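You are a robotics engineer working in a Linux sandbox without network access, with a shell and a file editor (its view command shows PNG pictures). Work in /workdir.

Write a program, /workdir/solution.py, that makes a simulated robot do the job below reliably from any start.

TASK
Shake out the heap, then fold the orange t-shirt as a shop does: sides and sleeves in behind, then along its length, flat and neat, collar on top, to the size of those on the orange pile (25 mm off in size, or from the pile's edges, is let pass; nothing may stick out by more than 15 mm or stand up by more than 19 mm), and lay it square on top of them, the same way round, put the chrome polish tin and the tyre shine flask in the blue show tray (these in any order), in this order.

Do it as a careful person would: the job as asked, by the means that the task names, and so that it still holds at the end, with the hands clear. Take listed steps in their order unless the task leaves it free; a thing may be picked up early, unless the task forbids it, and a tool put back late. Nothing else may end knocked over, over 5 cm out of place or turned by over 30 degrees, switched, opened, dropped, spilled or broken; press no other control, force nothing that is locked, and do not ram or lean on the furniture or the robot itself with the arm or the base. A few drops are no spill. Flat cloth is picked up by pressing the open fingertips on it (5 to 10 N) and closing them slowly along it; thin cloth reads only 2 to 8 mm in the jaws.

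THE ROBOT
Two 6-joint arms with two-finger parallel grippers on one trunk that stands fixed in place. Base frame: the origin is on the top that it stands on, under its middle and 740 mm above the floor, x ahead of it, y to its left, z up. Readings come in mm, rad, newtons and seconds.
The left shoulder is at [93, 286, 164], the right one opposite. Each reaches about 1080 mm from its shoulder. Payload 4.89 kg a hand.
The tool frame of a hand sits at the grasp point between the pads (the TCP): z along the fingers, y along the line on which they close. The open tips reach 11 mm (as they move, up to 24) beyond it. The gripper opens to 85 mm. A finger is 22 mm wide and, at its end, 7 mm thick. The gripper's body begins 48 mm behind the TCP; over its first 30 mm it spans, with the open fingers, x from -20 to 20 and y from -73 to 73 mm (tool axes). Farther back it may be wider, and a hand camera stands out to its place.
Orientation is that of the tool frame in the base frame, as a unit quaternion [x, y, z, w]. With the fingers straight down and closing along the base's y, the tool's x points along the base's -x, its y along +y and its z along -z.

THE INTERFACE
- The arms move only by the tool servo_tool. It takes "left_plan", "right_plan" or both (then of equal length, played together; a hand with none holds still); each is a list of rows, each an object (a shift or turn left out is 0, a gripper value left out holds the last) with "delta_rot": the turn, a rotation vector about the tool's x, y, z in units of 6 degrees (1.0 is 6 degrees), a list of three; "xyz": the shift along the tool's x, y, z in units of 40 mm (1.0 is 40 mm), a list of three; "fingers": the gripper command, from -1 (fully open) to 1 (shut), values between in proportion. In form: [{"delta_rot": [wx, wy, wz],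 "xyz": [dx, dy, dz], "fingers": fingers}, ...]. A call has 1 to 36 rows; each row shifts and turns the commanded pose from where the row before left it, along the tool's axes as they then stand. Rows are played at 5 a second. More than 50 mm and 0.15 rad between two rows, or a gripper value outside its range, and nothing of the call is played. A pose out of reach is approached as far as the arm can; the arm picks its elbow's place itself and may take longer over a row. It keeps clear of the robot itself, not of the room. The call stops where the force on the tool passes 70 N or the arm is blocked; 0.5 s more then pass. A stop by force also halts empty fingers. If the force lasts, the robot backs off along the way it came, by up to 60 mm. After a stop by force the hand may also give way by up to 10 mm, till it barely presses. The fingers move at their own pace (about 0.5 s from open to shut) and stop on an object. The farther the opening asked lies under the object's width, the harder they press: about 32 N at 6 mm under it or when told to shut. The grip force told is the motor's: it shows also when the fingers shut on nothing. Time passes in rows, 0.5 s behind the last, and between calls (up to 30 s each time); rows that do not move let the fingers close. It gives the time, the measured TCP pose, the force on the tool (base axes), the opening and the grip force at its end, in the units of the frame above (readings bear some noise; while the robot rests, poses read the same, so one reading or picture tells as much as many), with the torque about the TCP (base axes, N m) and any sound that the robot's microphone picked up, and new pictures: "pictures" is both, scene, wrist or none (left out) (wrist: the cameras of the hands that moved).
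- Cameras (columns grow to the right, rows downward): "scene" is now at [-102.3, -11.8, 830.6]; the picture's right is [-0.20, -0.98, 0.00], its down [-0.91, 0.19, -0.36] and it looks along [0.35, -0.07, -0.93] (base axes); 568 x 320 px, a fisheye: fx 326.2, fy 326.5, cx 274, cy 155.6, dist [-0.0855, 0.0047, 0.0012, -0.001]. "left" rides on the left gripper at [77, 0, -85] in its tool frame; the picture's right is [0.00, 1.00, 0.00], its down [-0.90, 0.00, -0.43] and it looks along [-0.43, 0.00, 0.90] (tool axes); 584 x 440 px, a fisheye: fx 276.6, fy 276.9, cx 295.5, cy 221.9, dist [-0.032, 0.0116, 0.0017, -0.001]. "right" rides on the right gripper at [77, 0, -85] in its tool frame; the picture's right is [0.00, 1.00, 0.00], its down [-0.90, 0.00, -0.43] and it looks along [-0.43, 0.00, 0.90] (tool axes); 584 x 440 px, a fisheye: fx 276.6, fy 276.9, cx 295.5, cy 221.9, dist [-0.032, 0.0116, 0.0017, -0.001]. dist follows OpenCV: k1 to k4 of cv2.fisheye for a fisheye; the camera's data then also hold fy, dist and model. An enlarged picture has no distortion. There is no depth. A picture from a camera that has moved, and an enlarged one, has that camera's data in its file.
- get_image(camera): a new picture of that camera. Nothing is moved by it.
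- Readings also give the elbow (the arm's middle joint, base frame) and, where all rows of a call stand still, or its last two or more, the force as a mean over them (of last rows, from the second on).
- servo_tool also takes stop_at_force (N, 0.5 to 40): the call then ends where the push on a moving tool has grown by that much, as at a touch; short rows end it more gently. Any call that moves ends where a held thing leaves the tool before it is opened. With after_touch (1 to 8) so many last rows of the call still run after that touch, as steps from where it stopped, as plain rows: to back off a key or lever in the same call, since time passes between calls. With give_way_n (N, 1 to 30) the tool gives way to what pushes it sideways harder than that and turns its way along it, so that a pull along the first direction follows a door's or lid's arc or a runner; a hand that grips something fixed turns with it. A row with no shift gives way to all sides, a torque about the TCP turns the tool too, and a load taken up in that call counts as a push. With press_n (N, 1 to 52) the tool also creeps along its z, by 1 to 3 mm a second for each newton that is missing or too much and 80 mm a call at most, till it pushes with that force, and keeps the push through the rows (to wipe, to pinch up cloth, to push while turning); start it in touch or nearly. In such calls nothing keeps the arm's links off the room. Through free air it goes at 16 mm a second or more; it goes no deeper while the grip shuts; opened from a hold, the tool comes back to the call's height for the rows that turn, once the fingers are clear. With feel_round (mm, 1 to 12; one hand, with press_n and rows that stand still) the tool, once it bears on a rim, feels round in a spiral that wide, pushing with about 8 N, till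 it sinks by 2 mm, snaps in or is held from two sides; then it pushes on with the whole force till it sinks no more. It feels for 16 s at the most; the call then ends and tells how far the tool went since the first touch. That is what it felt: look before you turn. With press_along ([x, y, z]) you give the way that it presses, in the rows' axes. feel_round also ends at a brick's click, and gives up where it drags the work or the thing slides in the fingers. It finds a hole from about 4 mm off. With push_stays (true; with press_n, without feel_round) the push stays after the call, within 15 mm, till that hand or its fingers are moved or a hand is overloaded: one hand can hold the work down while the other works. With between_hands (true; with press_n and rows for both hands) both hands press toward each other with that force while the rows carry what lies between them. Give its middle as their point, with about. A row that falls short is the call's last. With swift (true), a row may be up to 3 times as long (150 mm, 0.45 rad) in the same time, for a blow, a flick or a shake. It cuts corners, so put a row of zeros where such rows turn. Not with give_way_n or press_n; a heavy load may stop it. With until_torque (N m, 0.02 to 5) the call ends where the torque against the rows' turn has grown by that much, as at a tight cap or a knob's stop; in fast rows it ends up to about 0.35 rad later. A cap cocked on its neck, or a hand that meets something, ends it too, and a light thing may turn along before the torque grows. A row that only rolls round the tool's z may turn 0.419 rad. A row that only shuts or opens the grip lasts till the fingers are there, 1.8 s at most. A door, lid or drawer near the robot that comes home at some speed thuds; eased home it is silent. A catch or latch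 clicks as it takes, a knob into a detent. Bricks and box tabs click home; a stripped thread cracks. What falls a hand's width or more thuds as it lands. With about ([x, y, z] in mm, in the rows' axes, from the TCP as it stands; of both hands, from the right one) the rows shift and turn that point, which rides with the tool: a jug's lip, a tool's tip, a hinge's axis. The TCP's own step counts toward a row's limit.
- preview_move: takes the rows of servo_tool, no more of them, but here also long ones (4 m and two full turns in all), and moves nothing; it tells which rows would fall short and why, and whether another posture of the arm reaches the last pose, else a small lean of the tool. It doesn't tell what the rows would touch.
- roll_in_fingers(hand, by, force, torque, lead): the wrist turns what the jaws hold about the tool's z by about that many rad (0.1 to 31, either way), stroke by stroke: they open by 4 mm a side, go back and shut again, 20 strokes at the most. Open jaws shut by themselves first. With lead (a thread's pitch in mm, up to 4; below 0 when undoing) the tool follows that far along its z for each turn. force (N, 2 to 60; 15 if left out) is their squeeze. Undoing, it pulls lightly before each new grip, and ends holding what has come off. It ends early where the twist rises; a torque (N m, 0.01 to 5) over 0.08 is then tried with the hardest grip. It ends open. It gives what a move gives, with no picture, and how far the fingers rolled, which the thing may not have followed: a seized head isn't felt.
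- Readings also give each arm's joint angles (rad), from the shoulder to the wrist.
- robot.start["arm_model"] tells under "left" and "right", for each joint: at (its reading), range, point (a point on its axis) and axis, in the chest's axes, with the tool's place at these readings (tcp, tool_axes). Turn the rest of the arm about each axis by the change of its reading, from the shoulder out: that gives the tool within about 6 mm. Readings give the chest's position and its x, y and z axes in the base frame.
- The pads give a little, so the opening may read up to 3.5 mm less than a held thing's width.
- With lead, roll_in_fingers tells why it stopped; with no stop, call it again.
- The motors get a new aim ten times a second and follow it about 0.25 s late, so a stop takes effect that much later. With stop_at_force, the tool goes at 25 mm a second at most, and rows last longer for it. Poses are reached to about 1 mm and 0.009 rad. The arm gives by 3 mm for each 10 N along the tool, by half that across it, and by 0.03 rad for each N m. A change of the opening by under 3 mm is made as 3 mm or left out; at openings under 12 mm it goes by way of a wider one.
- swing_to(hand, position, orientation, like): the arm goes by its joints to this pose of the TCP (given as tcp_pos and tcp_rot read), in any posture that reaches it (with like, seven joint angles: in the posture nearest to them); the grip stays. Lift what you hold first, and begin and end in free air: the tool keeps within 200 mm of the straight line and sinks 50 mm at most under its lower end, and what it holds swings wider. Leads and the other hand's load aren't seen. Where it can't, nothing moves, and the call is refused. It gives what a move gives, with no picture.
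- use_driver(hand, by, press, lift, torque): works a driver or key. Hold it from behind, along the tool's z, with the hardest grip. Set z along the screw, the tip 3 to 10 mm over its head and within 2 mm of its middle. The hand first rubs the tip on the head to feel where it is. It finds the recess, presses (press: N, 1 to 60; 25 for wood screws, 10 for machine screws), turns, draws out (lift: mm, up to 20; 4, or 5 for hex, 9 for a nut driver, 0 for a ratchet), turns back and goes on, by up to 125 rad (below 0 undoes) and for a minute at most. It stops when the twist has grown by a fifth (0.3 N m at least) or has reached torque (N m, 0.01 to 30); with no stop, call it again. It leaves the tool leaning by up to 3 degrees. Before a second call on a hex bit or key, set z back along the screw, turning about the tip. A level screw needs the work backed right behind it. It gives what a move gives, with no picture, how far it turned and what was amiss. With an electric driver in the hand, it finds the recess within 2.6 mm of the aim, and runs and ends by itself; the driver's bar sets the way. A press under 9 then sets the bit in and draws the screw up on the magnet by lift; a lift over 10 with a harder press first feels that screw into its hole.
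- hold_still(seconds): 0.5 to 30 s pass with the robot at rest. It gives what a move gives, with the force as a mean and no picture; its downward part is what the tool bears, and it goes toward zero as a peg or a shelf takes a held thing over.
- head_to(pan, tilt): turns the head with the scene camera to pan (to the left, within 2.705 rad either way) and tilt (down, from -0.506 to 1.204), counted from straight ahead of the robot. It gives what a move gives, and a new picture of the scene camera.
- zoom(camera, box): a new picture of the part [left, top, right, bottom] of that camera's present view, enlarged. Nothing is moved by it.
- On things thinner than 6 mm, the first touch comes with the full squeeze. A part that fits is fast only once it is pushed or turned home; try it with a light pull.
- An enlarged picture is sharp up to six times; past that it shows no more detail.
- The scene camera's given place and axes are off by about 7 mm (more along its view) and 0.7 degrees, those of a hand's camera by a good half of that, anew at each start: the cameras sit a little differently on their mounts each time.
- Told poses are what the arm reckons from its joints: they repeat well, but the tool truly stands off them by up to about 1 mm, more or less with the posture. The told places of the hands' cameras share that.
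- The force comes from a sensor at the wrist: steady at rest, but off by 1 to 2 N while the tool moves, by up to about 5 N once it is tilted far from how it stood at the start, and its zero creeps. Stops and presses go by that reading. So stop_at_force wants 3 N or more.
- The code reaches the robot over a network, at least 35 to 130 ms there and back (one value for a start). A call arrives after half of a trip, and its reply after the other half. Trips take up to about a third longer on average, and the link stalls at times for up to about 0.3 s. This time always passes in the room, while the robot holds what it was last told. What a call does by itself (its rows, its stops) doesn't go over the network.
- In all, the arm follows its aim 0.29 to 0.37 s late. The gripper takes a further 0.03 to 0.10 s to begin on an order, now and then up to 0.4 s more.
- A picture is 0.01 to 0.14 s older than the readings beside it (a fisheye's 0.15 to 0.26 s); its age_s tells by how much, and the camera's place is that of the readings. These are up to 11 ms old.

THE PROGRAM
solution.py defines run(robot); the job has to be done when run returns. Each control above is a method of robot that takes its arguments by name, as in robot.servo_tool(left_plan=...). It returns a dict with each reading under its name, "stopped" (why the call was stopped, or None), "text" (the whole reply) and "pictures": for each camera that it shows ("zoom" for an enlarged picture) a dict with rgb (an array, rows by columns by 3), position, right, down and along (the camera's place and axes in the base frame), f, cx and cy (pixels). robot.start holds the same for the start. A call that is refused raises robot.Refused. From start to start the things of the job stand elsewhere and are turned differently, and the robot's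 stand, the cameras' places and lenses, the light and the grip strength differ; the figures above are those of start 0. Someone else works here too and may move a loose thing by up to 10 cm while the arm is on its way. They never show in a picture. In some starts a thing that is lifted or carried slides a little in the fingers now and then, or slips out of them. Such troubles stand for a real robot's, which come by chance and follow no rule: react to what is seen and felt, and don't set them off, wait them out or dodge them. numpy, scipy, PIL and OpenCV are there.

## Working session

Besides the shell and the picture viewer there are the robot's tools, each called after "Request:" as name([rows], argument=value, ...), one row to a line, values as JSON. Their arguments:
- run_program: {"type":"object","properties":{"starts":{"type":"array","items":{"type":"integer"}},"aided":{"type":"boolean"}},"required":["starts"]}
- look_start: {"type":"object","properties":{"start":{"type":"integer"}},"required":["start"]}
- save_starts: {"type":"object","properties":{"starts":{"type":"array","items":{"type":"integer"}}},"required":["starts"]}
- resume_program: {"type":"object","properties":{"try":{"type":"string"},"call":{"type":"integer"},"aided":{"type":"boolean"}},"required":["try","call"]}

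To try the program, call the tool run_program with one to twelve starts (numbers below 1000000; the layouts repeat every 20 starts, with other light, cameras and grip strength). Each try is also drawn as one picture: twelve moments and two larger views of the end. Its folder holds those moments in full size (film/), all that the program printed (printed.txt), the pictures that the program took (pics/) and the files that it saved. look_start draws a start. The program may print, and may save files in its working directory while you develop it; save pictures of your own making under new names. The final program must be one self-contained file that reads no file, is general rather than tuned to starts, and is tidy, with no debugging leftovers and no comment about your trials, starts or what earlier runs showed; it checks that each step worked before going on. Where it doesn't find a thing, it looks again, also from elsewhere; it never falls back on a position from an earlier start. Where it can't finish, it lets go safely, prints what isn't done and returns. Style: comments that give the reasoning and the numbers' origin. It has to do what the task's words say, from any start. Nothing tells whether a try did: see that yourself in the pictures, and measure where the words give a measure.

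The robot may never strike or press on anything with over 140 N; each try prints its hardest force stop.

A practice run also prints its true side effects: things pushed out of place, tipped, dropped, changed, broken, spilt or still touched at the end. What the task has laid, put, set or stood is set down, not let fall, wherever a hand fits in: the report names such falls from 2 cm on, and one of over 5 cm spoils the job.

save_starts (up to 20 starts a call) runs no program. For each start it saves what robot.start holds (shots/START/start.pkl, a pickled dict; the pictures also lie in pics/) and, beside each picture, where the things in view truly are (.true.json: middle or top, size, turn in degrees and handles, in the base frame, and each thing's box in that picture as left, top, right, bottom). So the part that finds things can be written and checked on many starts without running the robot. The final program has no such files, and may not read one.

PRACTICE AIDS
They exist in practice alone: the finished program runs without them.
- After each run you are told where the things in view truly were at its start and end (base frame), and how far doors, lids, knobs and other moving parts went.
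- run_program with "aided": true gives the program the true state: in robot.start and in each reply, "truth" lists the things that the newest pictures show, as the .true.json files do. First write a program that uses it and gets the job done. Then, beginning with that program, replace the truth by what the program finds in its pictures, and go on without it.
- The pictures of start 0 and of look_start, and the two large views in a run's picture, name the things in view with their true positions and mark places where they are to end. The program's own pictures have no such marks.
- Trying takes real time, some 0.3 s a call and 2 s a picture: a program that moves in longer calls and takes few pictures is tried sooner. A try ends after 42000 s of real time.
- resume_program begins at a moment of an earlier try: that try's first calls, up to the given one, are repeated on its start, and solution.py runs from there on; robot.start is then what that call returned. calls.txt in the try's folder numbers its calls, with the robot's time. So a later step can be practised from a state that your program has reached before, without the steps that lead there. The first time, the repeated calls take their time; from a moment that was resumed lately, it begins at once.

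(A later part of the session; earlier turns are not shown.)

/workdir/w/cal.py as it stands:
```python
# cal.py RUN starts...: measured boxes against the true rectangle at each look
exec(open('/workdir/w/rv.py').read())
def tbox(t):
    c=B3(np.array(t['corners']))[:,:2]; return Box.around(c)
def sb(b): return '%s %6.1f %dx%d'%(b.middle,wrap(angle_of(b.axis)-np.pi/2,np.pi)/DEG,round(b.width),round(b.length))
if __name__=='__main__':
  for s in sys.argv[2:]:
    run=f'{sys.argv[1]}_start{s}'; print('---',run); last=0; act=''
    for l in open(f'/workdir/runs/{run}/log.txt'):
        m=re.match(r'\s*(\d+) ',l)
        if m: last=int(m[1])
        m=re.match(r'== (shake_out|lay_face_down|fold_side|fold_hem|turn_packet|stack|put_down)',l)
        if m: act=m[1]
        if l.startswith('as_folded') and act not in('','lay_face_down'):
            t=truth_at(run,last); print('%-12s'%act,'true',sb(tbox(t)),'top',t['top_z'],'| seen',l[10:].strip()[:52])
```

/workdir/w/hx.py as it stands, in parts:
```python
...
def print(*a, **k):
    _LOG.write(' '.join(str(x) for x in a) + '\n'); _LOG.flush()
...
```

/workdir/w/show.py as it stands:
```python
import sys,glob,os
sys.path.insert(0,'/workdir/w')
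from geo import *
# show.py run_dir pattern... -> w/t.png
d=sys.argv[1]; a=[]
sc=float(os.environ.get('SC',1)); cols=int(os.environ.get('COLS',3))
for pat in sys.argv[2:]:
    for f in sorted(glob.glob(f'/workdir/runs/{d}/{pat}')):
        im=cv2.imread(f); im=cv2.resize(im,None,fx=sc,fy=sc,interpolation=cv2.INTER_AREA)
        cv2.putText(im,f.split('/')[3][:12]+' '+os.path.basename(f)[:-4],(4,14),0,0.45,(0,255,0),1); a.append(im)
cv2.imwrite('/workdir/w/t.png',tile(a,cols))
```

```bash
cd /workdir; sed -n 1,280p w/p3.py
```

```text
# ----------------------------------------------------------------------------------------- grips

ACROSS_SHIRT = {L: -90 * DEG, R: 90 * DEG}  # yaws that close the jaws along u, with the cameras turned outward
SIDES = {L: 1, R: -1}  # the left hand takes the far side of a folded shirt
STRIP_THICKNESS, PACKET_THICKNESS = 7, 14  # 4 and 8 sheets, as they read in the jaws
PIN_INSET = 48


def pinch(hand, at, yaw, gap):
    """The poses, from open to shut, that gather a ridge of cloth between the fingertips."""
    lean = Pose.of(vec(*at, 0), within_reach(hand, Pose(at, 0, yaw), gap)[1]).lean
    if norm(lean) > 0.5 * DEG:
        # Both tips must bear on the cloth, so a hand that has to lean closes across its lean.
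        outward = angle_of(at - FOOT[hand])
        yaw, lean = outward, unit(lean) * (norm(lean) + 3 * DEG)
        at = at + unit(lean) * 11 * min(1, norm(lean) / 0.3)
    # Two sheets lie 3.4 high, and 2 deeper makes the 7 N that the pinch wants.
    return [resting(hand, Pose(at, 0, yaw, lean, gap * share), 1.4) for share in (1, 0.7, 0.4, 0, 0)]


def scoop(hand, edge, inward, yaw, thickness, inset, floor=0):
    """The poses that take a folded edge with all its layers.

    The inner fingertip pins the cloth while the outer one sweeps along the floor and in under it.
    """
    poses = []
    for gap in np.linspace(inset + 22, thickness, 5):
        # Leaning further, the wrist would come down to the height of the flask.
        lean = min(np.arcsin(thickness / (gap + FINGER)), 27 * DEG)
        at = edge + inward * (inset - (gap + FINGER) / 2 * np.cos(lean))
        poses.append(resting(hand, Pose(at, 0, yaw, lean * inward, gap), floor - 1.5))
    return poses + [poses[-1].but(gap=0)]


# ------------------------------------------------------------------------------------------- job

VIEW = [146, 0, 446, 300]  # the part of a hand's picture that the fingers leave free
CAMERA_BEHIND = 77
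OVERVIEW = Pose((460, -130), 620, 0)  # from here the left camera sees the bench's whole width
PARKED = Pose((60, -480), 390, 45 * DEG)  # here the right arm is out of that view

SIDE_SPAN = 610  # from the shoulder's grip to the hem corner's
HEM_AHEAD = 20
HEM_FLAP_BACK = 62
FOLD_WIDTH = 294
SLEEVE_LEAN = 25
HEM_TRAVEL = 278
SLIDE_FORCE, TURN_RADIUS, TURN_LAG = 8, 85, 3 * DEG
ROLL_OVER = 195
CARRY_BEYOND_HEM = 25
FOOT_FROM_EDGE = 130
CARRY_REACH = 1050
MOST_ACTIONS = 30


def above(point):
    """A hand's pose from which a folded shirt at that point fills the part of its picture that is used."""
    return Pose(point + vec(CAMERA_BEHIND - 60, 0), 440, 0)


class Job:
    def __init__(self, robot):
        self.robot, self.arms = robot, Arms(robot)
        self.shift = np.zeros(3)

    # ---- looking

    def picture(self, hand):
        self.robot.hold_still(seconds=0.5)  # a picture is up to 0.26 s old
        zoom = self.robot.zoom(camera=hand, box=VIEW)["pictures"]["zoom"]
        return Picture(zoom, self.shift * (hand == L))

    def withdraw(self, left):
        """Lifts both hands, parks the right one and brings the left one to a pose."""
        now = {hand: self.arms.pose(hand) for hand in (L, R)}
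        ways = {hand: [pose.but(z=max(pose.z, 190), gap=OPEN)] for hand, pose in now.items()}
        ways[L] += [left.but(z=min(left.z, max(now[L].z, 390))), left]
        ways[R] += [PARKED.but(at=(250, -480), z=340)] * int(norm(now[R].at - PARKED.at) > 250) + [PARKED]
        self.arms.move(ways, 140)

    def survey(self):
        """Finds the bench's edges, the pile, and the free lane between it and the things by the robot."""
        self.withdraw(OVERVIEW)
        ahead = self.picture(L)
        # Turned half round about itself, the camera errs the opposite way, which reveals its error.
        self.arms.move({L: [OVERVIEW.but(at=2 * ahead.position[:2] - OVERVIEW.at, yaw=-180 * DEG)]}, 140)
        behind = self.picture(L)
        a, b = (np.float32(np.log(Map(p, 10, (180 + m, -480 + m), (680 - m, 60 - m), 1).blue))
                for p, m in ((ahead, 25), (behind, 0)))
        self.shift = (vec(*cv2.minMaxLoc(cv2.matchTemplate(b, a, cv2.TM_CCOEFF_NORMED))[3], 25) - 25) / 2
        ahead.position += self.shift
        behind.position -= self.shift

        self.right_edge, self.left_edge = bench_edges(Map(ahead, 0, (200, -600), (900, 450)))
        chart = Map(behind, BOARD_TOP, (0, self.right_edge + 8), (400, 60))
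        trays, boards = chart.blobs(chart.is_blue(), 5000), chart.blobs(chart.is_wood(), 3000)
        chart = Map(ahead, PILE_TOP, (400, self.right_edge), (1100, self.left_edge))
        orange = chart.blobs(chart.is_orange(), 3e4)
        if not (trays and boards and orange):
            raise Trouble("the tray, the board or the pile is not in view")
        self.things_end = max(blob.outline[:, 0].max() for blob in trays + boards)
        self.tray, self.board = trays[0].box, Box.around(np.vstack([blob.outline for blob in boards]))
        self.home = self.pile = self.find_pile(max(orange, key=lambda blob: blob.middle[0]).middle)
        self.lane = (self.things_end + self.home.corners()[:, 0].min()) / 2

    def find_pile(self, near, top=PILE_TOP, beside=None):
        """The pile seen from right above, where none of its sides show. `beside` is a box to ignore."""
        for _ in range(3):
            self.withdraw(above(near))
            chart = Map(self.picture(L), top, near - 300, near + 300)
            mask = chart.is_orange() & ~(chart.hidden_by(beside, PILE_TOP) if beside else False)
            for blob in chart.blobs(mask, 5e4)[:1]:
                box = blob.box
                if norm(box.middle - near) < 45 and abs(box.length - PILE_LENGTH) < 60:
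                    self.pile_seen = blob
                    axis = max(box.axis, box.across, -box.across, key=lambda d: d[1])
                    return Box(box.middle + 4 * axis, axis, PILE_WIDTH, PILE_LENGTH)
                near = box.middle
        raise Trouble("the pile can't be made out")

    def shirt_from(self, pose, z):
        self.withdraw(pose)
        chart = Map(self.picture(L), z, (90, self.right_edge + 2), (940, self.left_edge - 2))
        return next(iter(chart.blobs(chart.is_orange() & ~chart.hidden_by(self.pile, PILE_TOP), 1.5e4, 9)), None)

    def find_shirt(self):
        for side in (0, -120, 120):
            shirt = self.shirt_from(OVERVIEW.but(at=OVERVIEW.at + vec(0, side)), 8)
            if shirt and shirt.fill > 0.8 and shirt.box.width > 240 and shirt.box.length < 470:
                # A packet is some 35 mm high, so its outline is true only from right above.
                shirt = self.shirt_from(above(shirt.middle), 18)
            if shirt:
                return shirt
        raise Trouble("the shirt is not on the bench")

    # ---- taking hold of cloth and letting go

    def take(self, grips, force=7):
        """Comes down with open fingers, corrects the height by the force felt, and closes."""
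        arms = self.arms
        ways = {}
        for hand, (first, *_) in grips.items():
            now = arms.pose(hand)
            halfway = now.towards(first, 0.6).but(z=max(0.6 * now.z, 200), gap=first.gap)
            ways[hand] = [halfway, first.but(z=first.z + 120), first.but(z=first.z + 55)]
        arms.move(ways, [140, 140, 70])
        free = {hand: arms.push(hand) for hand in grips}
        arms.move({hand: [poses[0].but(z=poses[0].z + 15), poses[0]] for hand, poses in grips.items()}, [45, 20])
        closing = {}
        for hand, poses in grips.items():
            # The arm gives 0.3 mm for each N.
            rise = np.clip(0.3 * (arms.push(hand) - free[hand] - force), -2.5, 12)
            offset = arms.pose(hand).z - poses[0].z + rise
            closing[hand] = [pose.but(z=pose.z + offset) for pose in poses]
        arms.move(closing)
        for hand in grips:
            if arms.gap(hand) < 1.2:
                raise Trouble(f"the {hand} hand caught no cloth")

    def lay(self, ways, opening, step=48):
        """Follows the ways, then goes through each hand's opening poses and lifts clear."""
        count = len(ways[L])
        ways = {hand: ways[hand] + poses + [poses[-1].but(z=poses[-1].z + 45)] for hand, poses in opening.items()}
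        self.arms.move(ways, list(np.broadcast_to(step, count)) + [48] * (len(ways[L]) - count))

    def lay_pinched(self, ways, step=48):
        ends = {hand: way[-1] for hand, way in ways.items()}
        self.lay(ways, {hand: [end.but(z=end.z + dz, gap=40) for dz in (1, 2, 4)] for hand, end in ends.items()}, step)

    def put_down(self):
        """After a mishap: lays whatever cloth is still held into the lane, and opens both hands."""
        arms = self.arms
        now = {hand: arms.pose(hand) for hand in (L, R)}
        held = [pose for hand, pose in now.items() if arms.asked[hand] < 20 and arms.gap(hand) > 1.2]
        if held and max(pose.z for pose in held) > 60:
            # Both hands shift alike, so that they don't pull against each other.
            shift = vec(self.lane, self.right_edge + 280) - np.mean([pose.at for pose in held], 0)
            ways = {hand: [pose.but(z=max(pose.z, 300)), OVERVIEW if hand == L else PARKED] for hand, pose in now.items()}
            ways.update({hand: [pose.but(z=max(pose.z, 300))] * 2 + [pose.but(at=pose.at + shift, z=z) for z in (300, 30)]
                         for hand, pose in now.items() if pose in held})
            try:
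                arms.move(ways, 80)
            except Trouble as trouble:
                print("Letting go here, since", trouble)
        arms.move({hand: [arms.pose(hand).but(gap=50)] * 2 for hand in (L, R)})

    # ---- from the heap to the flat shirt

    def shake_out(self, shirt):
        """Hangs the shirt from its most outlying tip, shakes it and takes its lowest corner too."""
        outline = shirt.outline
        free = (self.pile.outside(outline) > 50) & (norm(outline - FOOT[L]) > 160) & (outline[:, 0] > self.things_end + 30)
        tip = outline[np.argmax(norm(outline - shirt.middle) * free)]
        inward = shirt.inward(tip)
        # The hand always faces the cloth, so that it hangs the same way round each time.
        midway = angle_of(tip - FOOT[L]) + 14 * DEG  # the yaw at the middle of the wrist's range
        yaw = midway + np.clip(wrap(angle_of(inward) - midway), -165 * DEG, 165 * DEG)
        self.take({L: pinch(L, tip + 18 * inward, yaw, 70)}, 6)

        # Its diagonal is 777 long, so at 860 it hangs free.
        spot = vec(self.lane + 15, self.right_edge + 250)
        high = Pose(spot, 860, ACROSS_SHIRT[L], 60 * DEG * unit(spot - FOOT[L]))
        low = high.but(z=770)
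        foot, line = vec(self.lane - 45, self.right_edge + FOOT_FROM_EDGE), heading(77 * DEG)
        left = [self.arms.pose(L).but(z=180), high.but(z=580, lean=(0, 0)), high] + [low, low, high, high] * 2
        left += [Pose(foot, z, high.yaw) for z in (830, 765)]
        # Lowered at 45 degrees, the cloth is laid down from its lowest corner on without being dragged.
        left += [Pose(foot + s * line, 765 - s, high.yaw) for s in (120, 260, 450)]
        above = Pose(foot + 20 * line, 240, angle_of(line))
        waiting = above.but(at=foot - vec(260, 40), z=330)
        right = [PARKED] * (len(left) - 3) + [waiting, waiting.towards(above, 0.3), above]
        self.arms.move({L: left, R: right}, [100, 100, 100] + [120] * 8 + [100, 70, 70, 70, 70])

        chart = Map(self.picture(R), 5, (foot[0] - 150, self.right_edge + 2), foot + vec(190, 280))
        for tail in chart.blobs(chart.is_orange(), 1500, 9)[:1]:
            corner = tail.extreme(-line)
            self.take({R: pinch(R, corner + 18 * tail.inward(corner), angle_of(line), 60)})
            # A shirt that hung shorter than its diagonal has touched down later.
            return self.lay_diagonal(735 - max((corner - foot) @ line - 80, 0))
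        raise Trouble("the shirt's lowest corner is not in view")

    def lay_diagonal(self, span):
        """Held by a sleeve and the opposite hem corner, the other sleeve hangs lowest and is laid out flat."""
        lane, edge = self.lane, self.right_edge
        hang, onward = vec(max(lane - 420, 115), min(edge + 418, -62)), heading(-70 * DEG)
        stages = [  # the right hand's place and height; from it to the left hand: angle, share of the span
            (self.arms.pose(R).at, 260, 75, 0.75), ((lane - 255, edge + 180), 540, 47, 0.9), (hang, 520, 20, 1),
            (hang - 20 * onward, 450, 20, 1), (hang + 220 * onward, 210, 20, 1),
            ((lane - 150, edge + 110), 110, 33, 0.65), ((lane - 110, edge + 50), 12, 43, 0.46)]
        right = [Pose(at, z, 35 * DEG) for at, z, _, _ in stages]
        left = [Pose(at + span * share * heading(degrees * DEG), z, -145 * DEG) for at, z, degrees, share in stages]
        left[0], left[-1] = left[0].but(z=420, yaw=-110 * DEG), left[-1].but(z=22)
        self.lay_pinched({L: left, R: right}, [80, 80, 80, 55, 55, 55, 55])

    def far_fold_site(self):
        """Where the far fold is to lie: its hem end and its direction."""
        def drawback(site):
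            hem, axis = site
            across = right_of(axis)
            top_edge = hem + np.linspace(LENGTH * axis - 219 * across, 490 * axis - 495 * across, 15)
            clashes = (25 - self.pile.outside(hem + np.outer(np.arange(0, 640, 10), axis)).min(),
                       self.things_end + 25 - (hem - (FOLD_X + HALF_WIDTH) * across)[0],
                       88 - norm(top_edge - FOOT[L]).min())
            overhang = self.right_edge + 38 - hem[1] + max((FOLD_X + HALF_WIDTH) * across[1], 0)
            # The further out, the less of the near sleeve comes to lie on the tray.
            return 10 * np.maximum(clashes, 0).sum() + abs(overhang) + 300 * abs(axis[0]) - 0.2 * hem[0]

        # The right hand reaches out to u = 730 at the hem.
        return min(((vec(u, self.right_edge + dv), heading(degrees * DEG)) for u in range(560, 731, 10)
                    for dv in range(-60, 61, 10) for degrees in range(84, 99, 2)), key=drawback)

    def lay_face_down(self, shoulder, corner, shoulder_axis):
        """Hangs the shirt from one side and lays it down away from the robot, which turns it over.

        The left hand holds it on the fold line, so that sleeve hangs in by itself and comes to lie on top.
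        """
        self.take({L: pinch(L, shoulder, angle_of(-shoulder_axis), 45), R: pinch(R, corner, ACROSS_SHIRT[R], 45)})
        hem, axis = self.far_fold_site()
        across = right_of(axis)
        # The lower sleeve hangs 120 below the body. It touches down first, further in, and so lies outward.
        stages = [  # of the left hand and of the right one: how far beyond the fold, how high
            (-330, 470, -330, 540), (-520, 520, -390 + HEM_AHEAD, 590), (-520, 485, -390 + HEM_AHEAD, 555), (-390, 385, -385 + HEM_AHEAD, 458),
            (-300, 300, -297 + HEM_AHEAD, 372), (-180, 185, -180 + HEM_AHEAD, 258), (-30, 35, 5 + HEM_AHEAD / 2, 95), (-5, 14, -15, 62), (0, 10, -HEM_FLAP_BACK, 16)]
        ways = {L: [self.arms.pose(L).but(z=170)], R: [self.arms.pose(R).but(z=210)]}
        for left_x, left_z, right_x, right_z in stages:
            length = np.sqrt(SIDE_SPAN ** 2 - (left_x - right_x) ** 2 - (left_z - right_z) ** 2)
            left = hem + left_x * across + (14 + length) * axis
            # Both hands give way to the right while the left one passes its own foot.
            give = vec(0, min(FOOT[L][1] - 112 + 0.45 * max(left[0] - 370, 0) - left[1], 0))
            ways[L].append(Pose(left + give, left_z, angle_of(-axis)))
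            ways[R].append(Pose(hem + right_x * across + 14 * axis + give, right_z, angle_of(axis)))
        self.lay_pinched(ways, [80, 80, 70, 20, 48, 48, 48, 48, 35, 30])

    # ---- folding

    def fold_side(self, shirt, fold, axis, tip, corner):
        """Turns the near side over like a page, by its sleeve's tip and its hem corner."""
        across = right_of(axis)
```

```bash
cd /workdir; sed -n 281,560p w/p3.py; cat w/hx.py w/r1.py w/r2.py
```

```text
        # Where the sleeve's tip lies by the tray, it is taken further along its top edge.
        along_top = tip + 18 * shirt.inward(tip) + np.outer(np.arange(0, 70, 5), 0.8 * across + 0.6 * axis)
        grips = {L: max(along_top, key=lambda at: min(self.tray.outside(at), 32)), R: corner + 18 * shirt.inward(corner)}
        grips[R] += max(self.right_edge + 18 - grips[R][1], 0) * axis
        self.take({hand: pinch(hand, at, ACROSS_SHIRT[hand] + angle_of(across), 45) for hand, at in grips.items()})
        ways = {}
        for hand, at in grips.items():
            radius = (fold - at) @ across - FOLD_WIDTH
            # The arc is flatter than a circle, so that it doesn't lift the body.
            ways[hand] = [Pose(at + radius * (1 - np.cos(a)) * across, 3 + 0.75 * radius * np.sin(a) + 10 * a / np.pi,
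                               ACROSS_SHIRT[hand] + angle_of(across), -{L: SLEEVE_LEAN, R: 25}[hand] * DEG * a / np.pi * across)
                          for a in np.linspace(0, np.pi, 7)[1:]]
        self.lay(ways, {hand: [way[-1].but(z=way[-1].z + dz, gap=35) for dz in (3, 6, 10)] for hand, way in ways.items()})

    def slide_shirt(self, ways):
        """Follows the ways with shut fingers pressed on the cloth, which holds to them better than to the bench."""
        arms = self.arms
        ways = {hand: [resting(hand, pose.but(gap=0), 11) for pose in way] for hand, way in ways.items()}
        arms.move({hand: [way[0].but(z=z) for z in (200, 70, way[0].z)] for hand, way in ways.items()}, [140, 100, 30])
        arms.move({hand: [arms.pose(hand)] * 3 for hand in ways}, press_n=SLIDE_FORCE)
        sunk = {hand: way[0].z - arms.pose(hand).z for hand, way in ways.items()}
        arms.move({hand: [pose.but(z=pose.z - sunk[hand]) for pose in way[1:]] for hand, way in ways.items()}, 30,
                  press_n=SLIDE_FORCE)
        arms.move({hand: [arms.pose(hand).but(z=z) for z in (25, 70)] for hand in ways})

    def fold_hem(self, shirt, strip):
        """Turns the hem end over onto the back, after drawing the strip clear of the left arm by it."""
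        axis, across = strip.axis, strip.across
        edges = {hand: shirt.edge(strip.point(side * (strip.width / 2 - 42), 0), -axis) for hand, side in SIDES.items()}
        lacking = self.right_edge + 26 - min(edge[1] for edge in edges.values())
        if lacking > 0:  # the outer fingers need that much of the bench
            start = Pose(strip.point(0, strip.length / 2 - 190), 0, angle_of(-axis))
            # What hangs over the edge isn't seen, and the cloth follows 10 mm late.
            return self.slide_shirt({L: [start, start.but(at=start.at + (lacking + max(LENGTH + 15 - strip.length, 0) + 18) * axis)]})
        grips = {hand: scoop(hand, edges[hand], axis, angle_of(across) - np.pi * (hand == L), STRIP_THICKNESS, 32) for hand in (L, R)}
        self.take(grips, 5)
        # A slanting hem has to end up slanting the other way for the fold to be square.
        slant = (edges[L] - edges[R]) @ axis
        # Leaning back, the right wrist must stay right of v = -30 to clear the left upper arm.
        back = np.clip((-50 - edges[R][1] - HEM_TRAVEL - slant) / WRIST_BACK / DEG, 0, 30)
        stages = [  # how far towards the collar, how high; the lean that way, the lean that keeps the wrists apart; how far over
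            (-50, 60, 15, 0, 0), (-235, 165, -15, 0, 0), (-110, 205, -5, 0, 0.2), (90, 195, -back / 2, 4, 0.7),
            (HEM_TRAVEL - 55, 125, -back, 6, 1), (HEM_TRAVEL, 35, -back, 7, 1)]
        ways = {hand: [held.but(at=held.at + (y - SIDES[hand] * over * slant) * axis, z=z,
                                lean=(lean * axis - SIDES[hand] * apart * across) * DEG)
                       for y, z, lean, apart, over in stages] for hand, (*_, held) in grips.items()}
        self.lay(ways, {hand: [way[-1].but(at=way[-1].at + y * axis, z=z, gap=35) for y, z in ((0, 37), (5, 40), (15, 50))]
                        for hand, way in ways.items()})

    def turn_packet(self, packet):
        """Turns its collar to the right, so that turning it over brings the collar to the left, like the pile's.

        The hands go round each other, which they can do for a good quarter of a turn at a time.
        """
        whole = wrap(-90 * DEG - angle_of(packet.axis) + 30 * DEG) - 30 * DEG
        turn = whole / 2 if whole < -110 * DEG else whole
        # Its rounded corners sweep a circle of 225 about its centre of weight. They may hang over the bench's edge for a moment.
        pivot, home = packet.point(0, -18), vec(self.things_end + 228, self.right_edge + 245)
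        sites = [home - vec(0, dv) for dv in range(0, 90, 5)]
        site = next((site for site in sites if self.pile.outside(site + 225 * heading(np.arange(0, 2, 0.05)).T).min() > 5), sites[-1])
        turns = np.linspace(0, turn + np.sign(turn) * TURN_LAG, 7)
        stages = [(pivot, 0)] + [(site, t) for t in turns] + [(home, turns[-1])] * int(turn == whole)
        ways = {L: [], R: []}
        for centre, turned in stages:
            line = 50 * DEG - turn / 2 + turned  # from the right hand to the left one
            for hand, side in SIDES.items():
                outward = side * heading(line)
                ways[hand].append(Pose(centre + TURN_RADIUS * outward, 0, line - np.pi * (hand == L), -10 * DEG * outward))
        self.slide_shirt(ways)

    # ---- onto the pile

    def slide_pile(self, goal):
        """Moves the pile in one stroke of the open fingers against a long side."""
        pile = self.pile
        shift, turn = goal.middle - pile.middle, wrap(angle_of(goal.axis) - angle_of(pile.axis))
        side = -np.sign(shift @ pile.across)
        # Pushed off its middle by c, a sliding box turns by c / 127^2 for each mm; 127 is its mean radius.
        offset = np.clip(side * 127 ** 2 * turn / norm(shift), -115, 115)

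        def fingers(share, distance, z):
            box = Box(pile.middle + share * shift, heading(angle_of(pile.axis) + share * turn), 0, 0)
            # From the robot's side the hand leans, so that only its tips touch, below what lies on top.
            lean = 20 * DEG * box.across * (side < 0)
            return Pose(box.point(side * (PILE_WIDTH / 2 + 10 + distance), offset), z, angle_of(box.across), lean, OPEN)

        self.arms.move({L: [fingers(0, 25, 220), fingers(0, 25, 80)]}, 120)
        self.arms.move({L: [fingers(0, 25, 9)] + [fingers(share, 0, 9) for share in np.linspace(0, 1, 5)]
                        + [fingers(1, 20, 9), fingers(1, 25, 90)]}, [35] + [13] * 5 + [25, 45])

    def bring_pile_in_reach(self, packet, grip_y):
        """The right arm can't reach over the pile where it stands, so it is drawn closer for a moment."""
        def reach(pile):
            return max(norm(pile.point(PIN_INSET - packet.width / 2, y) - FOOT[R]) for y in (-packet.length / 2, grip_y))

        def drawback(goal):
            rim = np.array([goal.point(-goal.width / 2, y) for y in np.linspace(-0.5, 0.5, 20) * goal.length])
            clashes = (reach(goal) - CARRY_REACH, 12 - packet.outside(rim).min())
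            return np.maximum(clashes, 0).sum() + 0.05 * norm(goal.middle - pile.middle)

        self.pile = self.find_pile(self.pile.middle, beside=packet)
        for _ in range(2):
            pile = self.pile
            if reach(pile) < CARRY_REACH + 15:
                return
            start = angle_of(pile.axis)
            goals = [Box(pile.middle + travel * left_of(heading(start + turn / 2)), heading(start + turn), pile.width, pile.length)
                     for travel in range(15, 220, 5) for turn in np.linspace(0, 115 * travel / 127 ** 2, 9)
                     if start + turn < 112 * DEG or turn == 0]
            goal = min(goals, key=drawback)
            self.slide_pile(goal)
            self.pile = self.find_pile(goal.middle, beside=packet)

    def stack(self, shirt, packet):
        """Takes the packet by its long sides, where the grips also hold its hem, and turns it over onto the pile.

        The hands lean inward till they point at each other, roll, and come upright again the other way round.
        """
        # The hem lies this far from the collar's points.
        overhang = 2 * packet.length - LENGTH - 8 + CARRY_BEYOND_HEM
        tail, grip_y = packet.length - overhang, packet.length / 2 - overhang
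        self.bring_pile_in_reach(packet, grip_y)
        pile = self.pile
        lying = Box(packet.middle, -packet.axis, packet.width, packet.length)  # with its axis the way it travels

        sides = {hand: (shirt.edge(lying.point(0, -grip_y), side * lying.across) - lying.middle) @ lying.across
                 for hand, side in SIDES.items()}

        def grips(box, y, rolled, floor=0):
            return {hand: scoop(hand, box.point(sides[hand], y), -side * box.across,
                                angle_of(box.across) + side * (-90 if rolled else 90) * DEG, PACKET_THICKNESS, PIN_INSET, floor)
                    for hand, side in SIDES.items()}

        self.take(grips(lying, -grip_y, False), 5)
        landing = grip_y - tail + 25
        between = Box((lying.middle + pile.middle) / 2, unit(lying.axis + pile.axis), 0, 0)
        stages = [  # over which box, where along it, how high, how far rolled, how far leaned inward
            (lying, 20 - grip_y, 110, 18, 40), (lying, 90 - grip_y, tail + 30, 45, 60), (lying, 130 - grip_y, tail + 100, 90, 90),
            (lying, 130 - grip_y, tail + 100, 140, 70), (between, landing + 60, tail + 100, ROLL_OVER, 45),
            (pile, landing, tail + 70, 160, 30), (pile, landing, tail + PILE_TOP - 10, 150, 27),
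            (pile, grip_y - 90, PILE_TOP + 90, 150, 27), (pile, grip_y, PILE_TOP + 25, 155, 27), (pile, grip_y, PILE_TOP + 5, 165, 27)]
        ways = {L: [], R: []}
        for box, y, z, roll, lean in stages:
            for hand, (*_, held) in grips(box, y, roll > 90).items():
                pose = held.but(z=held.z + z, lean=-SIDES[hand] * lean * DEG * box.across)
                ways[hand].append(pose.turned((180 * (roll > 90) - roll) * DEG * vec(*box.across, 0)))
        # The last 15 degrees are left out, which keeps the right wrist off the left upper arm.
        opening = {hand: [pose.turned(15 * DEG * vec(*pile.across, 0)) for pose in poses[-2::-1]]
                   for hand, poses in grips(pile, grip_y, True, PILE_TOP + 5).items()}
        for hand, poses in opening.items():
            poses += [poses[-1].but(z=poses[-1].z + 40),
                      poses[-1].but(at=poses[-1].at + SIDES[hand] * (30 * pile.across + 40 * pile.axis), z=poses[-1].z + 60)]
        self.lay(ways, opening)

    def return_pile(self):
        for _ in range(3):
            self.pile = self.find_pile(self.pile.middle, PILE_TOP + 10)
            if abs((self.home.middle - self.pile.middle) @ self.pile.across) < 12:
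                break
            self.slide_pile(self.home)
            self.pile = self.home

    def next_action(self, shirt):
        """The action that the shirt's present shape calls for, and its arguments."""
        collar = shirt.collar()
        if collar and shirt.print_middle() is None and shirt.area > 80000:
            box, ragged = as_folded(shirt, collar[1])
            if ragged < 30 and abs(box.width - PILE_WIDTH) < 30:
                if abs(box.length - PILE_LENGTH) < 35:
                    return (self.stack, shirt, box) if box.axis[1] < -np.cos(15 * DEG) else (self.turn_packet, box)
                if box.length > 570 and box.axis[1] > 0.9:
                    return self.fold_hem, shirt, box
            half_folded = box.length > 570 and box.axis[1] > 0.9 and as_half_folded(shirt, *collar)
            if half_folded:
                return self.fold_side, shirt, *half_folded
        grips = collar and shirt.area > 150000 and as_flat(shirt, *collar) or shirt.fill < 0.75 and as_diagonal(shirt)
        return (self.lay_face_down, *grips) if grips else (self.shake_out, shirt)

    def fold_shirt(self):
        for _ in range(MOST_ACTIONS):
            shirt = self.find_shirt()
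            try:
                action, *arguments = self.next_action(shirt)
                action(*arguments)
                if action == self.stack:
                    return self.return_pile()
            except Trouble as trouble:
                print("Once more, since", trouble)
                self.put_down()
        raise Trouble("the shirt would not fold neatly")

    # ---- the tin and the flask

    def locate(self, find, near, z):
        """Moves the right camera over a thing till it is seen from right above, first from higher up if need be."""
        def seen_from(spot, height):
            now = self.arms.pose(R)
            pose = Pose(spot + CAMERA_BEHIND * heading(PARKED.yaw), height, PARKED.yaw, gap=OPEN)
            self.arms.move({R: [now.but(z=max(now.z, 150)), pose]}, 110)
            return find(self.picture(R), spot)

        wider = [box.middle + offset for offset in ((0, 0), (110, 0), (-110, 0)) for box in (self.board, self.tray)]
        for _ in range(10):
            box = seen_from(near, z)
            while box is None and wider:
                box, near = seen_from(wider.pop(0), 330), None
            if box is None:
                break
            if near is not None and norm(box.middle - near) < 10:
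                return box
            near = box.middle
        raise Trouble("it is nowhere in view")

    def put_in_tray(self, find, width, grip_z, clearance, end):
        """Stands a thing in one half of the tray, gripped across `width` with the tips at height grip_z.

        It is carried with its foot at the height `clearance`, no higher than it must, in case it slips.
        """
        arms, near = self.arms, self.board.middle
        for _ in range(5):
            tray = self.tray = self.locate(find_tray, self.tray.middle, 260)
            thing = self.locate(find, near, 170)
            near = thing.middle
            if tray.outside(thing.middle) < -width / 2:
                return
            # In the tray the jaws close across it, and the camera stands out away from the flask.
            yaw = grip_yaw = angle_of(tray.axis)
            if find is find_flask:
                grip_yaw = wrap(angle_of(thing.across), np.pi)
                yaw = grip_yaw + wrap(yaw - grip_yaw, np.pi)
            grip = Pose(thing.middle, grip_z, grip_yaw, gap=OPEN)
            arms.move({R: [grip.but(z=170), grip.but(z=BOARD_TOP + FLASK_HEIGHT + 10)]})
            arms.move({R: [grip]}, 20, stop_at_force=5)
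            if not arms.state["stopped"]:
                arms.move({R: [grip.but(gap=gap) for gap in (width + 10, width + 2, width - 5, width - 5)]})
            if abs(arms.gap(R) - width) < 4.5 and arms.state[R + "_gripper_force"] > 8:
                spot, clear = tray.point(0, 38 * end), grip_z - BOARD_TOP + clearance
                try:
                    arms.move({R: [Pose(thing.middle, clear, grip_yaw), Pose(spot, clear, yaw)]}, 30)
                except Trouble as trouble:
                    print("Once more, since", trouble)
                # Wherever the hand has got to, what it holds is set down by touch rather than let fall.
                near = arms.pose(R).at
                arms.move({R: [arms.pose(R).but(z=grip_z - 12)]}, 8, stop_at_force=4)
            arms.move({R: [arms.pose(R).but(gap=max(width + 20, arms.gap(R)))] * 3})
        raise Trouble("it could not be stood in the tray")


def run(robot):
    job = Job(robot)
    steps = {
        "looking the bench over": job.survey,
        "folding the t-shirt onto the pile": job.fold_shirt,
        "putting the flask in the tray": lambda: job.put_in_tray(find_flask, FLASK_WIDTH, 55, BOARD_TOP + TIN_HEIGHT + 6, 1),
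        "putting the tin in the tray": lambda: job.put_in_tray(find_tin, TIN_WIDTH, 22, TRAY_TOP + 8, -1),
        "clearing the hands": lambda: job.withdraw(OVERVIEW)}
    for done, step in enumerate(steps.values()):
        try:
            step()
        except (Trouble, robot.Refused) as trouble:
            print(f"Stopped, since {trouble}. Not done:", ", ".join(list(steps)[done:]))
            return


# ======================================================================== trial harness
import time, pickle, traceback
_LOG = open('log.txt', 'w'); _print = print
def print(*a, **k):
    _LOG.write(' '.join(str(x) for x in a) + '\n'); _LOG.flush()
np.set_printoptions(precision=1, suppress=True)
STARTPOS = [[523, 396], [624, 342], [548, 304], [461, 524], [495, 264], [552, 251], [520, 293], [537, 335], [575, 407], [482, 287], [529, 187], [610, 331], [543, 307], [570, 378], [497, 261], [501, 252], [502, 250], [540, 152], [526, 390], [571, 359]]
def B3(p): return TO_BENCH.apply(p)
def I(p): return np.round(p).astype(int).tolist()
class Logged:
    def __init__(s, robot):
        s.r = robot; s.start = robot.start; s.Refused = robot.Refused; s.n = 0; s.T = {}; s.log = []; s.t0 = time.time(); s.lastT = None
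        for th in reversed(robot.start.get('truth') or []): s.T[th['name']] = th
    def __getattr__(s, name):
        def call(**k):
            t = time.time(); o = getattr(s.r, name)(**k); s.n += 1
            for th in reversed(o.get('truth') or []): s.T[th['name']] = th
            line = '%3d %-10s %2d wall %5.1f' % (s.n, name, len(k.get('left_plan') or k.get('right_plan') or []), time.time() - t)
            if 'left_tcp_pos' in o:
                line += ' t=%.1f' % o['time_s']
                for h in (L, R):
                    if name == 'servo_tool' and h + '_plan' in k:
                        r = TO_BENCH * Rotation.from_quat(o[h + '_tcp_rot']); g = min(o[h + '_grip_width'], 85)
                        p = Pose.of(B3(o[h + '_tcp_pos']) + tip_reach(g) * r.apply(UP), r)
                        line += ' | %s %s y%d l%d w%.1f g%d F%s' % (h[0].upper(), p.tips, p.yaw / DEG, norm(p.lean) / DEG, g, o[h + '_gripper_force'], B3(o[h + '_contact_force']))
            print(line, (o.get('stopped') or '')[:160])
            for l in o.get('text', '').split('\n'):
                if any(w in l for w in ('reach', 'sound', 'short', 'heard')): print('      !', l[:260])
            th = s.T.get('orange t-shirt')
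            if th and th != s.lastT:
                s.lastT = th; print('      T', I(B3(th['own_corners'])), I(B3(th['neck'])), th['lies_open'], th['top_z'])
            s.log.append((s.n, name, '', {a: b for a, b in o.items() if a != 'pictures'}))
            pickle.dump(s.log, open('log.pkl', 'wb'))
            return o
        return call
def show(v):
    if isinstance(v, Box): return 'Box(%s %.1fdeg %dx%d)' % (v.middle, angle_of(v.axis) / DEG - 90, v.width, v.length)
    if isinstance(v, Blob): return 'Blob(%s area %d fill %.2f)' % (show(v.box), v.area, v.fill)
    if isinstance(v, (tuple, list)): return '(' + ', '.join(map(show, v)) + ')'
    if isinstance(v, dict): return show(list(v.values()))
    return getattr(v, '__name__', None) or str(v)
def traced(f):
    def g(self, *a, **k):
        print('==', f.__name__, show(a), 'min %.1f' % ((time.time() - self.robot.t0) / 60)); r = f(self, *a, **k)
        if r is not None: print('  ->', f.__name__, show(r))
        return r
    return g
for _n in 'survey find_pile find_shirt put_down shake_out lay_diagonal far_fold_site lay_face_down fold_side slide_shirt fold_hem turn_packet slide_pile stack return_pile locate put_in_tray'.split():
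    if hasattr(Job, _n): setattr(Job, _n, traced(getattr(Job, _n)))
def save_view(blob, name, pts=()):
    m = blob.map; im = np.ascontiguousarray(np.clip(m.rgb * 140, 0, 255).astype(np.uint8)[:, :, ::-1])
    cv2.polylines(im, [m.cells(blob.outline)], True, (0, 255, 0), 1)
    for p in pts: cv2.circle(im, tuple(int(x) for x in m.cells(p)), 3, (255, 0, 0), -1)
    cv2.imwrite('v_%s.png' % name, im.transpose(1, 0, 2)[::-1, ::-1])
def truth_box(t): return Box(B3(t['centre'])[:2], left_of(heading(wrap((t['yaw'] - 45) * DEG, np.pi))), *t['size'][:2])
def which(robot): return int(np.argmin(norm(np.array(STARTPOS) - robot.start['left_tcp_pos'][:2])))
def report(job):
    print('shift', job.shift, 'edges', job.right_edge, job.left_edge, 'things_end %.0f lane %.0f' % (job.things_end, job.lane), show(job.home))
    for n, t in job.robot.T.items():
        if t.get('size') and 'centre' in t: print('   truth', n, show(truth_box(t)), 'max u %.0f' % truth_box(t).corners()[:, 0].max())
def attempt(job, f, *a):
    try: return f(*a)
    except (Trouble, job.robot.Refused) as e:
        print('!!! TROUBLE', f.__name__, e); job.notes.append(str(e)[:60])
class Shape:
    edge, inward = Blob.edge, Blob.inward
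    def __init__(s, c):
        c = np.array(c); s.outline = s.points = np.vstack([np.linspace(c[i], c[(i + 1) % len(c)], 400) for i in range(len(c))])
def rehearse(job, early=True):
    arms = job.arms; edge = job.right_edge; lane = job.lane
    real_gap = arms.gap; arms.gap = lambda h: max(real_gap(h), 3)
    job.withdraw(OVERVIEW)
    if early:
        attempt(job, job.shake_out, job.heap)
        if arms.asked[R] > 20:
            attempt(job, job.take, {R: pinch(R, vec(lane - 45, edge + 80), 77 * DEG, 60)}); attempt(job, job.lay_diagonal, 735)
        job.withdraw(OVERVIEW)
    attempt(job, job.lay_face_down, vec(lane + 50, min(edge + 560, 75)), vec(lane - 110, edge + 50), heading(64 * DEG)); job.withdraw(OVERVIEW)
    hem, a = job.far_fold_site(); c = right_of(a); o = hem - 143 * c
    P = [o + x * c + y * a for x, y in [(143, 0), (143, 632), (76, 667), (-76, 667), (-229, 586), (-352, 490), (-291, 372), (-229, 400), (-229, 0)]]
    attempt(job, job.fold_side, Shape(P), hem + 300 * a, a, P[5], P[8]); job.withdraw(OVERVIEW)
    strip = Box(hem - 138 * c + 333 * a, a, 276, 667)
    low = strip.corners()[:, 1].min()
    if low < edge + 32:
        attempt(job, job.fold_hem, Shape(strip.corners()), strip); job.withdraw(OVERVIEW)
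        strip = Box(strip.middle + (edge + 40 - low) * a, a, 276, 667)
    attempt(job, job.fold_hem, Shape(strip.corners()), strip); job.withdraw(OVERVIEW)
    packet = Box(strip.point(0, -333 + 200), a, 282, 376)
    attempt(job, job.turn_packet, packet); job.withdraw(OVERVIEW)
    attempt(job, job.turn_packet, Box(vec(job.things_end + 246, edge + 235), heading(5 * DEG), 282, 376)); job.withdraw(OVERVIEW)
    packet = Box(vec(job.things_end + 228, edge + 227), heading(-88 * DEG), 282, 376)
    attempt(job, job.stack, Shape(packet.corners()), packet)
    attempt(job, job.return_pile)
    arms.gap = real_gap
def rehearsal(job):
        job.heap = sh = job.find_shirt(); save_view(sh, 'heap')
        tip = sh.outline[np.argmax(norm(sh.outline - sh.middle))]; inward = sh.inward(tip)
        job.take({L: pinch(L, tip + 18 * inward, wrap(angle_of(inward) + 65 * DEG, np.pi) - 65 * DEG, 70)}, 6)
        p = job.arms.pose(L)
        job.arms.move({L: [p.but(z=300), Pose((640, -50), 780, 0), Pose((680, job.left_edge + 250), 780, 0), Pose((680, job.left_edge + 330), 500, 0), Pose((680, job.left_edge + 330), 100, 0), Pose((680, job.left_edge + 330), 100, 0, gap=85)]}, 140)
        rehearse(job, False); report(job)
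        attempt(job, job.put_in_tray, find_flask, FLASK_WIDTH, 55, 52, 1); attempt(job, job.put_in_tray, find_tin, TIN_WIDTH, 22, 38, -1)
        job.withdraw(OVERVIEW)
CURRENT = ['']; SPLITS = {}; SNAP = [0]
def snap(robot, name):
    z = robot.zoom(camera='scene', box=[124, 0, 444, 320])['pictures']['zoom']; SNAP[0] += 1
    cv2.imwrite('s_%02d_%s.png' % (SNAP[0], name), z['rgb'][:, :, ::-1])
_move = Arms.move; _depth = [0]
def _split_move(self, ways, step=48, **o):
    count = max(map(len, ways.values())); steps = list(np.broadcast_to(step, count))
    cuts = SPLITS.get(CURRENT[0], []) if count >= 8 and not _depth[0] and len(ways) == 2 and self.asked[L] < 20 else []
    _depth[0] += 1
    try:
        for a, b in zip([0] + cuts, cuts + [count]):
            _move(self, {h: w[min(a, len(w) - 1):b] for h, w in ways.items()}, steps[a:b], **o)
            if b < count: snap(self.robot, '%s%d' % (CURRENT[0], b))
    finally: _depth[0] -= 1
Arms.move = _split_move
def named(n):
    f = getattr(Job, n)
    def g(self, *a):
        CURRENT[0] = n
        try: return f(self, *a)
        finally: CURRENT[0] = ''
    g.__name__ = n; setattr(Job, n, g)
for _n in 'shake_out lay_diagonal lay_face_down fold_side fold_hem turn_packet stack'.split(): named(_n)
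def stereo(job, name, at, z, d):
    two = []
    for k in (-0.5, 0.5):
        job.withdraw(Pose(at + vec(17, 0) + k * vec(*d), z, 0)); P = job.picture(L); two.append(vars(P))
    pickle.dump(two, open('st_%02d_%s.pkl' % (SNAP[0], name), 'wb'))
_take = Job.take
def _take_seen(self, grips, force=7):
    _take(self, grips, force)
    if CURRENT[0] == 'stack':
        for h in grips: cv2.imwrite('g_%02d_%s.png' % (SNAP[0], h), self.robot.get_image(camera=h)['pictures'][h]['rgb'][:, :, ::-1])
Job.take = _take_seen
def chain(job, minutes, last='', force=True):
    robot = job.robot
    for k in range(14):
        shirt = job.find_shirt(); save_view(shirt, '%02d_%s' % (k, last)); snap(robot, 'after_' + last)
        if time.time() - robot.t0 > minutes * 60: job.notes.append('TIME'); return
        try:
            action, *args = job.next_action(shirt); name = action.__name__; collar = shirt.collar()
            print('print', shirt.print_middle(), 'collar', collar, 'chosen', name)
            guess = heading((90 - 90 * min(job.notes.count('turn_packet'), 2)) * DEG) if last == 'turn_packet' else vec(0, 1)
            axis = collar[1] if collar else max(shirt.box.axis, -shirt.box.axis, shirt.box.across, -shirt.box.across, key=lambda d: d @ guess)
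            box = None
            if shirt.fill > 0.7: box, ragged = as_folded(shirt, axis); print('as_folded', show(box), ragged)
            if force and shirt.print_middle() is None:
                if last == 'lay_face_down' and name != 'fold_side' and shirt.area > 190000:
                    top = collar[0] if collar else shirt.extreme(vec(0, 1))
                    fold = np.array([shirt.edge(top - y * guess, vec(1, 0)) for y in np.linspace(70, 570, 9)]); a = unit(fold[:4].mean(0) - fold[5:].mean(0)); c = right_of(a)
                    action, args = job.fold_side, (shirt, fold.mean(0), a, shirt.extreme(-c + 0.1 * a), shirt.extreme(-c - 1.5 * a)); print('FORCED', fold)
                if last in ('fold_side', 'fold_hem') and name not in ('fold_hem', 'turn_packet') and box and box.length > 540 and box.width < 360:
                    action, args = job.fold_hem, (shirt, box); print('FORCED')
                if last in ('fold_hem', 'turn_packet') and name not in ('turn_packet', 'stack') and box and box.length < 460:
                    action, args = (job.stack, (shirt, box)) if box.axis[1] < -0.95 else (job.turn_packet, (box,)); print('FORCED')
            if action.__name__ in ('shake_out', 'lay_face_down') and time.time() - robot.t0 > LATE * 60: job.notes.append('LATE'); return
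            if action.__name__ != last and action.__name__ in ('fold_hem', 'turn_packet', 'stack'):
                if action.__name__ == 'fold_hem': stereo(job, last, shirt.middle - vec(0, 20), 560, (0, 150))
                else: stereo(job, last, shirt.middle, 420, (0, 130))
            last = action.__name__; job.notes.append(last); action(*args)
            if last == 'stack':
                snap(robot, 'stacked'); job.find_pile(job.pile.middle, PILE_TOP + 15); save_view(job.pile_seen, 'pile0'); stereo(job, 'stack', job.pile.middle, 440, (0, 130)); job.return_pile(); save_view(job.pile_seen, 'pile'); snap(robot, 'returned'); return True
        except Trouble as e:
            print('!!! TROUBLE', e); job.notes.append(str(e)[:50]); snap(robot, 'trouble'); job.put_down(); last = 'trouble'
def run(robot):
    job = Job(Logged(robot)); job.notes = []; n = which(robot); globals().update(VARIANTS.get(n, {})); print('layout', n, VARIANTS.get(n))
    try:
        job.robot.head_to(pan=0.48, tilt=0.76); job.survey(); report(job)
        if n in REHEARSE: SPLITS.clear(); rehearsal(job)
        elif chain(job, MINUTES):
            job.put_in_tray(find_flask, FLASK_WIDTH, 55, 52, 1); job.put_in_tray(find_tin, TIN_WIDTH, 22, 38, -1); job.withdraw(OVERVIEW)
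        report(job)
    except Exception: print(traceback.format_exc()); job.notes.append('CRASH')
    _print(job.notes)
```

View /workdir/w/t.png

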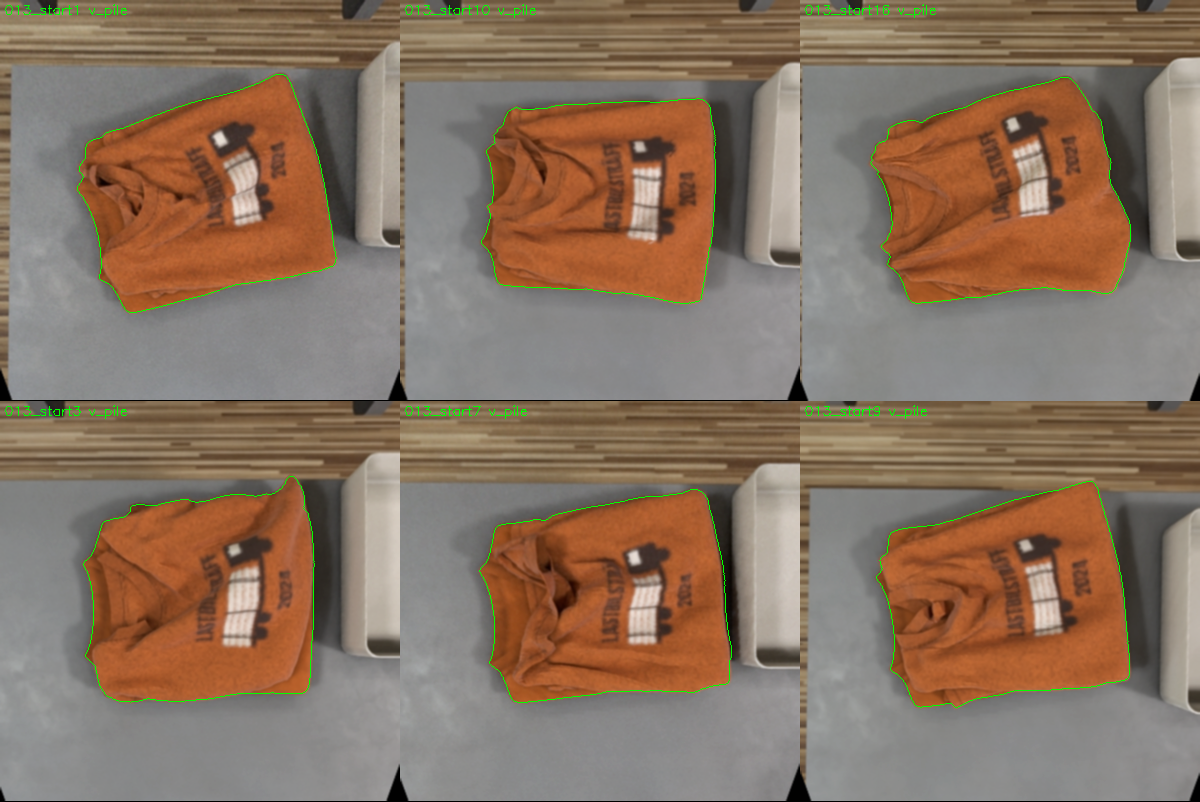

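```bash
cd /workdir; SC=0.55 COLS=6 python3 w/show.py '013_*' 'v_02*' 'v_03*' 'v_04*'; python3 -c "
from PIL import Image; print(Image.open('w/t.png').size)"; cp w/t.png w/t1.png;  SC=0.6 COLS=6 python3 w/show.py '013_*' 'v_05*' 'v_06*' 'v_07*'; cp w/t.png w/t2.png; ls runs/013_start3/s_*; python3 w/cal.py 013 1 7 3 16 9 10
```

```text
(1806, 936)
runs/013_start3/s_01_after_.png
runs/013_start3/s_02_after_shake_out.png
runs/013_start3/s_03_lay_face_down5.png
runs/013_start3/s_04_after_lay_face_down.png
runs/013_start3/s_05_after_fold_side.png
runs/013_start3/s_06_after_fold_hem.png
runs/013_start3/s_07_fold_hem2.png
runs/013_start3/s_08_after_fold_hem.png
runs/013_start3/s_09_after_turn_packet.png
runs/013_start3/s_10_after_turn_packet.png
runs/013_start3/s_11_stack3.png
runs/013_start3/s_12_stack5.png
runs/013_start3/s_13_stack9.png
runs/013_start3/s_14_stacked.png
runs/013_start3/s_15_returned.png
--- 013_start1
fold_side    true [ 576.9 -124.5]   -1.4 257x653 top 41.0 | seen Box([ 583.9 -112.6] -1.6deg 276x677) 14.408079935684
fold_hem     true [ 589.8 -254.6]   -3.8 278x342 top 48.0 | seen Box([ 580.6 -247.3] -0.1deg 269x369) 9.1744719059327
turn_packet  true [ 513.4 -259.3]   86.6 277x341 top 47.0 | seen Box([ 516.  -257.1] -91.8deg 267x367) 6.353915732675
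turn_packet  true [ 493.7 -270.6]   -2.6 279x334 top 45.0 | seen Box([ 500.6 -276.3] -179.5deg 270x365) 9.31417702529
--- 013_start7
fold_side    true [ 595.4 -136.6]   -1.0 256x655 top 57.0 | seen Box([ 605.2 -119.9] -1.4deg 277x674) 13.587714748404
fold_hem     true [ 619.3 -269.7]   -0.7 278x347 top 49.0 | seen Box([ 617.  -257.8] 1.5deg 276x374) 6.30858920146761
turn_packet  true [ 551.7 -256.9]   88.7 271x346 top 41.0 | seen Box([ 566.4 -254.7] -89.6deg 274x368) 5.263639195591
turn_packet  true [ 550.5 -265.1]    0.6 279x342 top 40.0 | seen Box([ 549.5 -271.4] -180.3deg 279x370) 9.11272715554
--- 013_start3
fold_side    true [600.3 -90.5]   -0.8 271x650 top 34.0 | seen Box([591.7 -63.4] -0.8deg 290x661) 15.05034654391946
fold_hem     true [599.3 -37.1]   -0.8 280x647 top 33.0 | seen Box([592.2 -18.8] -0.9deg 289x677) 13.33718511419016
fold_hem     true [ 588.7 -167.2]   -1.3 303x330 top 49.0 | seen Box([ 595.3 -152.3] -2.6deg 296x369) 9.9795678993705
turn_packet  true [ 566.4 -148.5]   88.5 298x333 top 47.0 | seen Box([ 578.4 -155.7] -93.7deg 291x373) 10.09572473947
turn_packet  true [ 566.  -155.9]    1.9 300x326 top 46.0 | seen Box([ 558.5 -166.5] -180.1deg 295x368) 10.8383576528
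--- 013_start16
fold_side    true [ 541.8 -125.2]   -2.5 280x665 top 34.0 | seen Box([ 547.2 -108.8] -3.9deg 280x676) 14.909616888325
fold_hem     true [ 536.1 -245. ]   -0.3 294x333 top 56.0 | seen Box([ 538.8 -243.2] -1.0deg 276x358) 9.4653842113278
turn_packet  true [ 504.6 -245.7]  -89.0 289x333 top 52.0 | seen Box([ 503.2 -253.3] -90.9deg 271x357) 10.60669055813
turn_packet  true [ 495.2 -270.6]    0.8 294x329 top 49.0 | seen Box([ 487.5 -271.1] -180.0deg 277x353) 11.1666666666
--- 013_start9
fold_side    true [ 596.6 -131.3]   -2.1 260x659 top 53.0 | seen Box([ 598.5 -120.6] -1.2deg 278x676) 8.2293214269756
fold_hem     true [ 600.9 -245.9]   -1.3 289x340 top 48.0 | seen Box([ 596.4 -243.9] 0.8deg 277x374) 7.17968925813389
turn_packet  true [ 529.7 -268.8]   85.6 283x341 top 43.0 | seen Box([ 538.7 -258.9] -90.2deg 274x368) 7.813473519340
turn_packet  true [ 510.7 -266.2]   -4.1 290x339 top 42.0 | seen Box([ 523.3 -276.3] -179.3deg 277x369) 9.19671152435
--- 013_start10
fold_side    true [ 510.4 -142.8]   -2.2 257x661 top 39.0 | seen Box([ 516.5 -126.8] -0.9deg 280x673) 14.361436873172
fold_hem     true [ 527.8 -270.4]   -0.6 281x343 top 43.0 | seen Box([ 523.4 -261.5] 1.1deg 279x359) 8.24704920159899
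turn_packet  true [ 475.8 -264. ]   87.1 284x334 top 40.0 | seen Box([ 486.2 -255.9] -89.3deg 275x355) 6.619037818127
turn_packet  true [ 464.  -264.9]   -3.0 287x334 top 39.0 | seen Box([ 469.5 -273.4] -180.5deg 279x356) 5.86575259345
```

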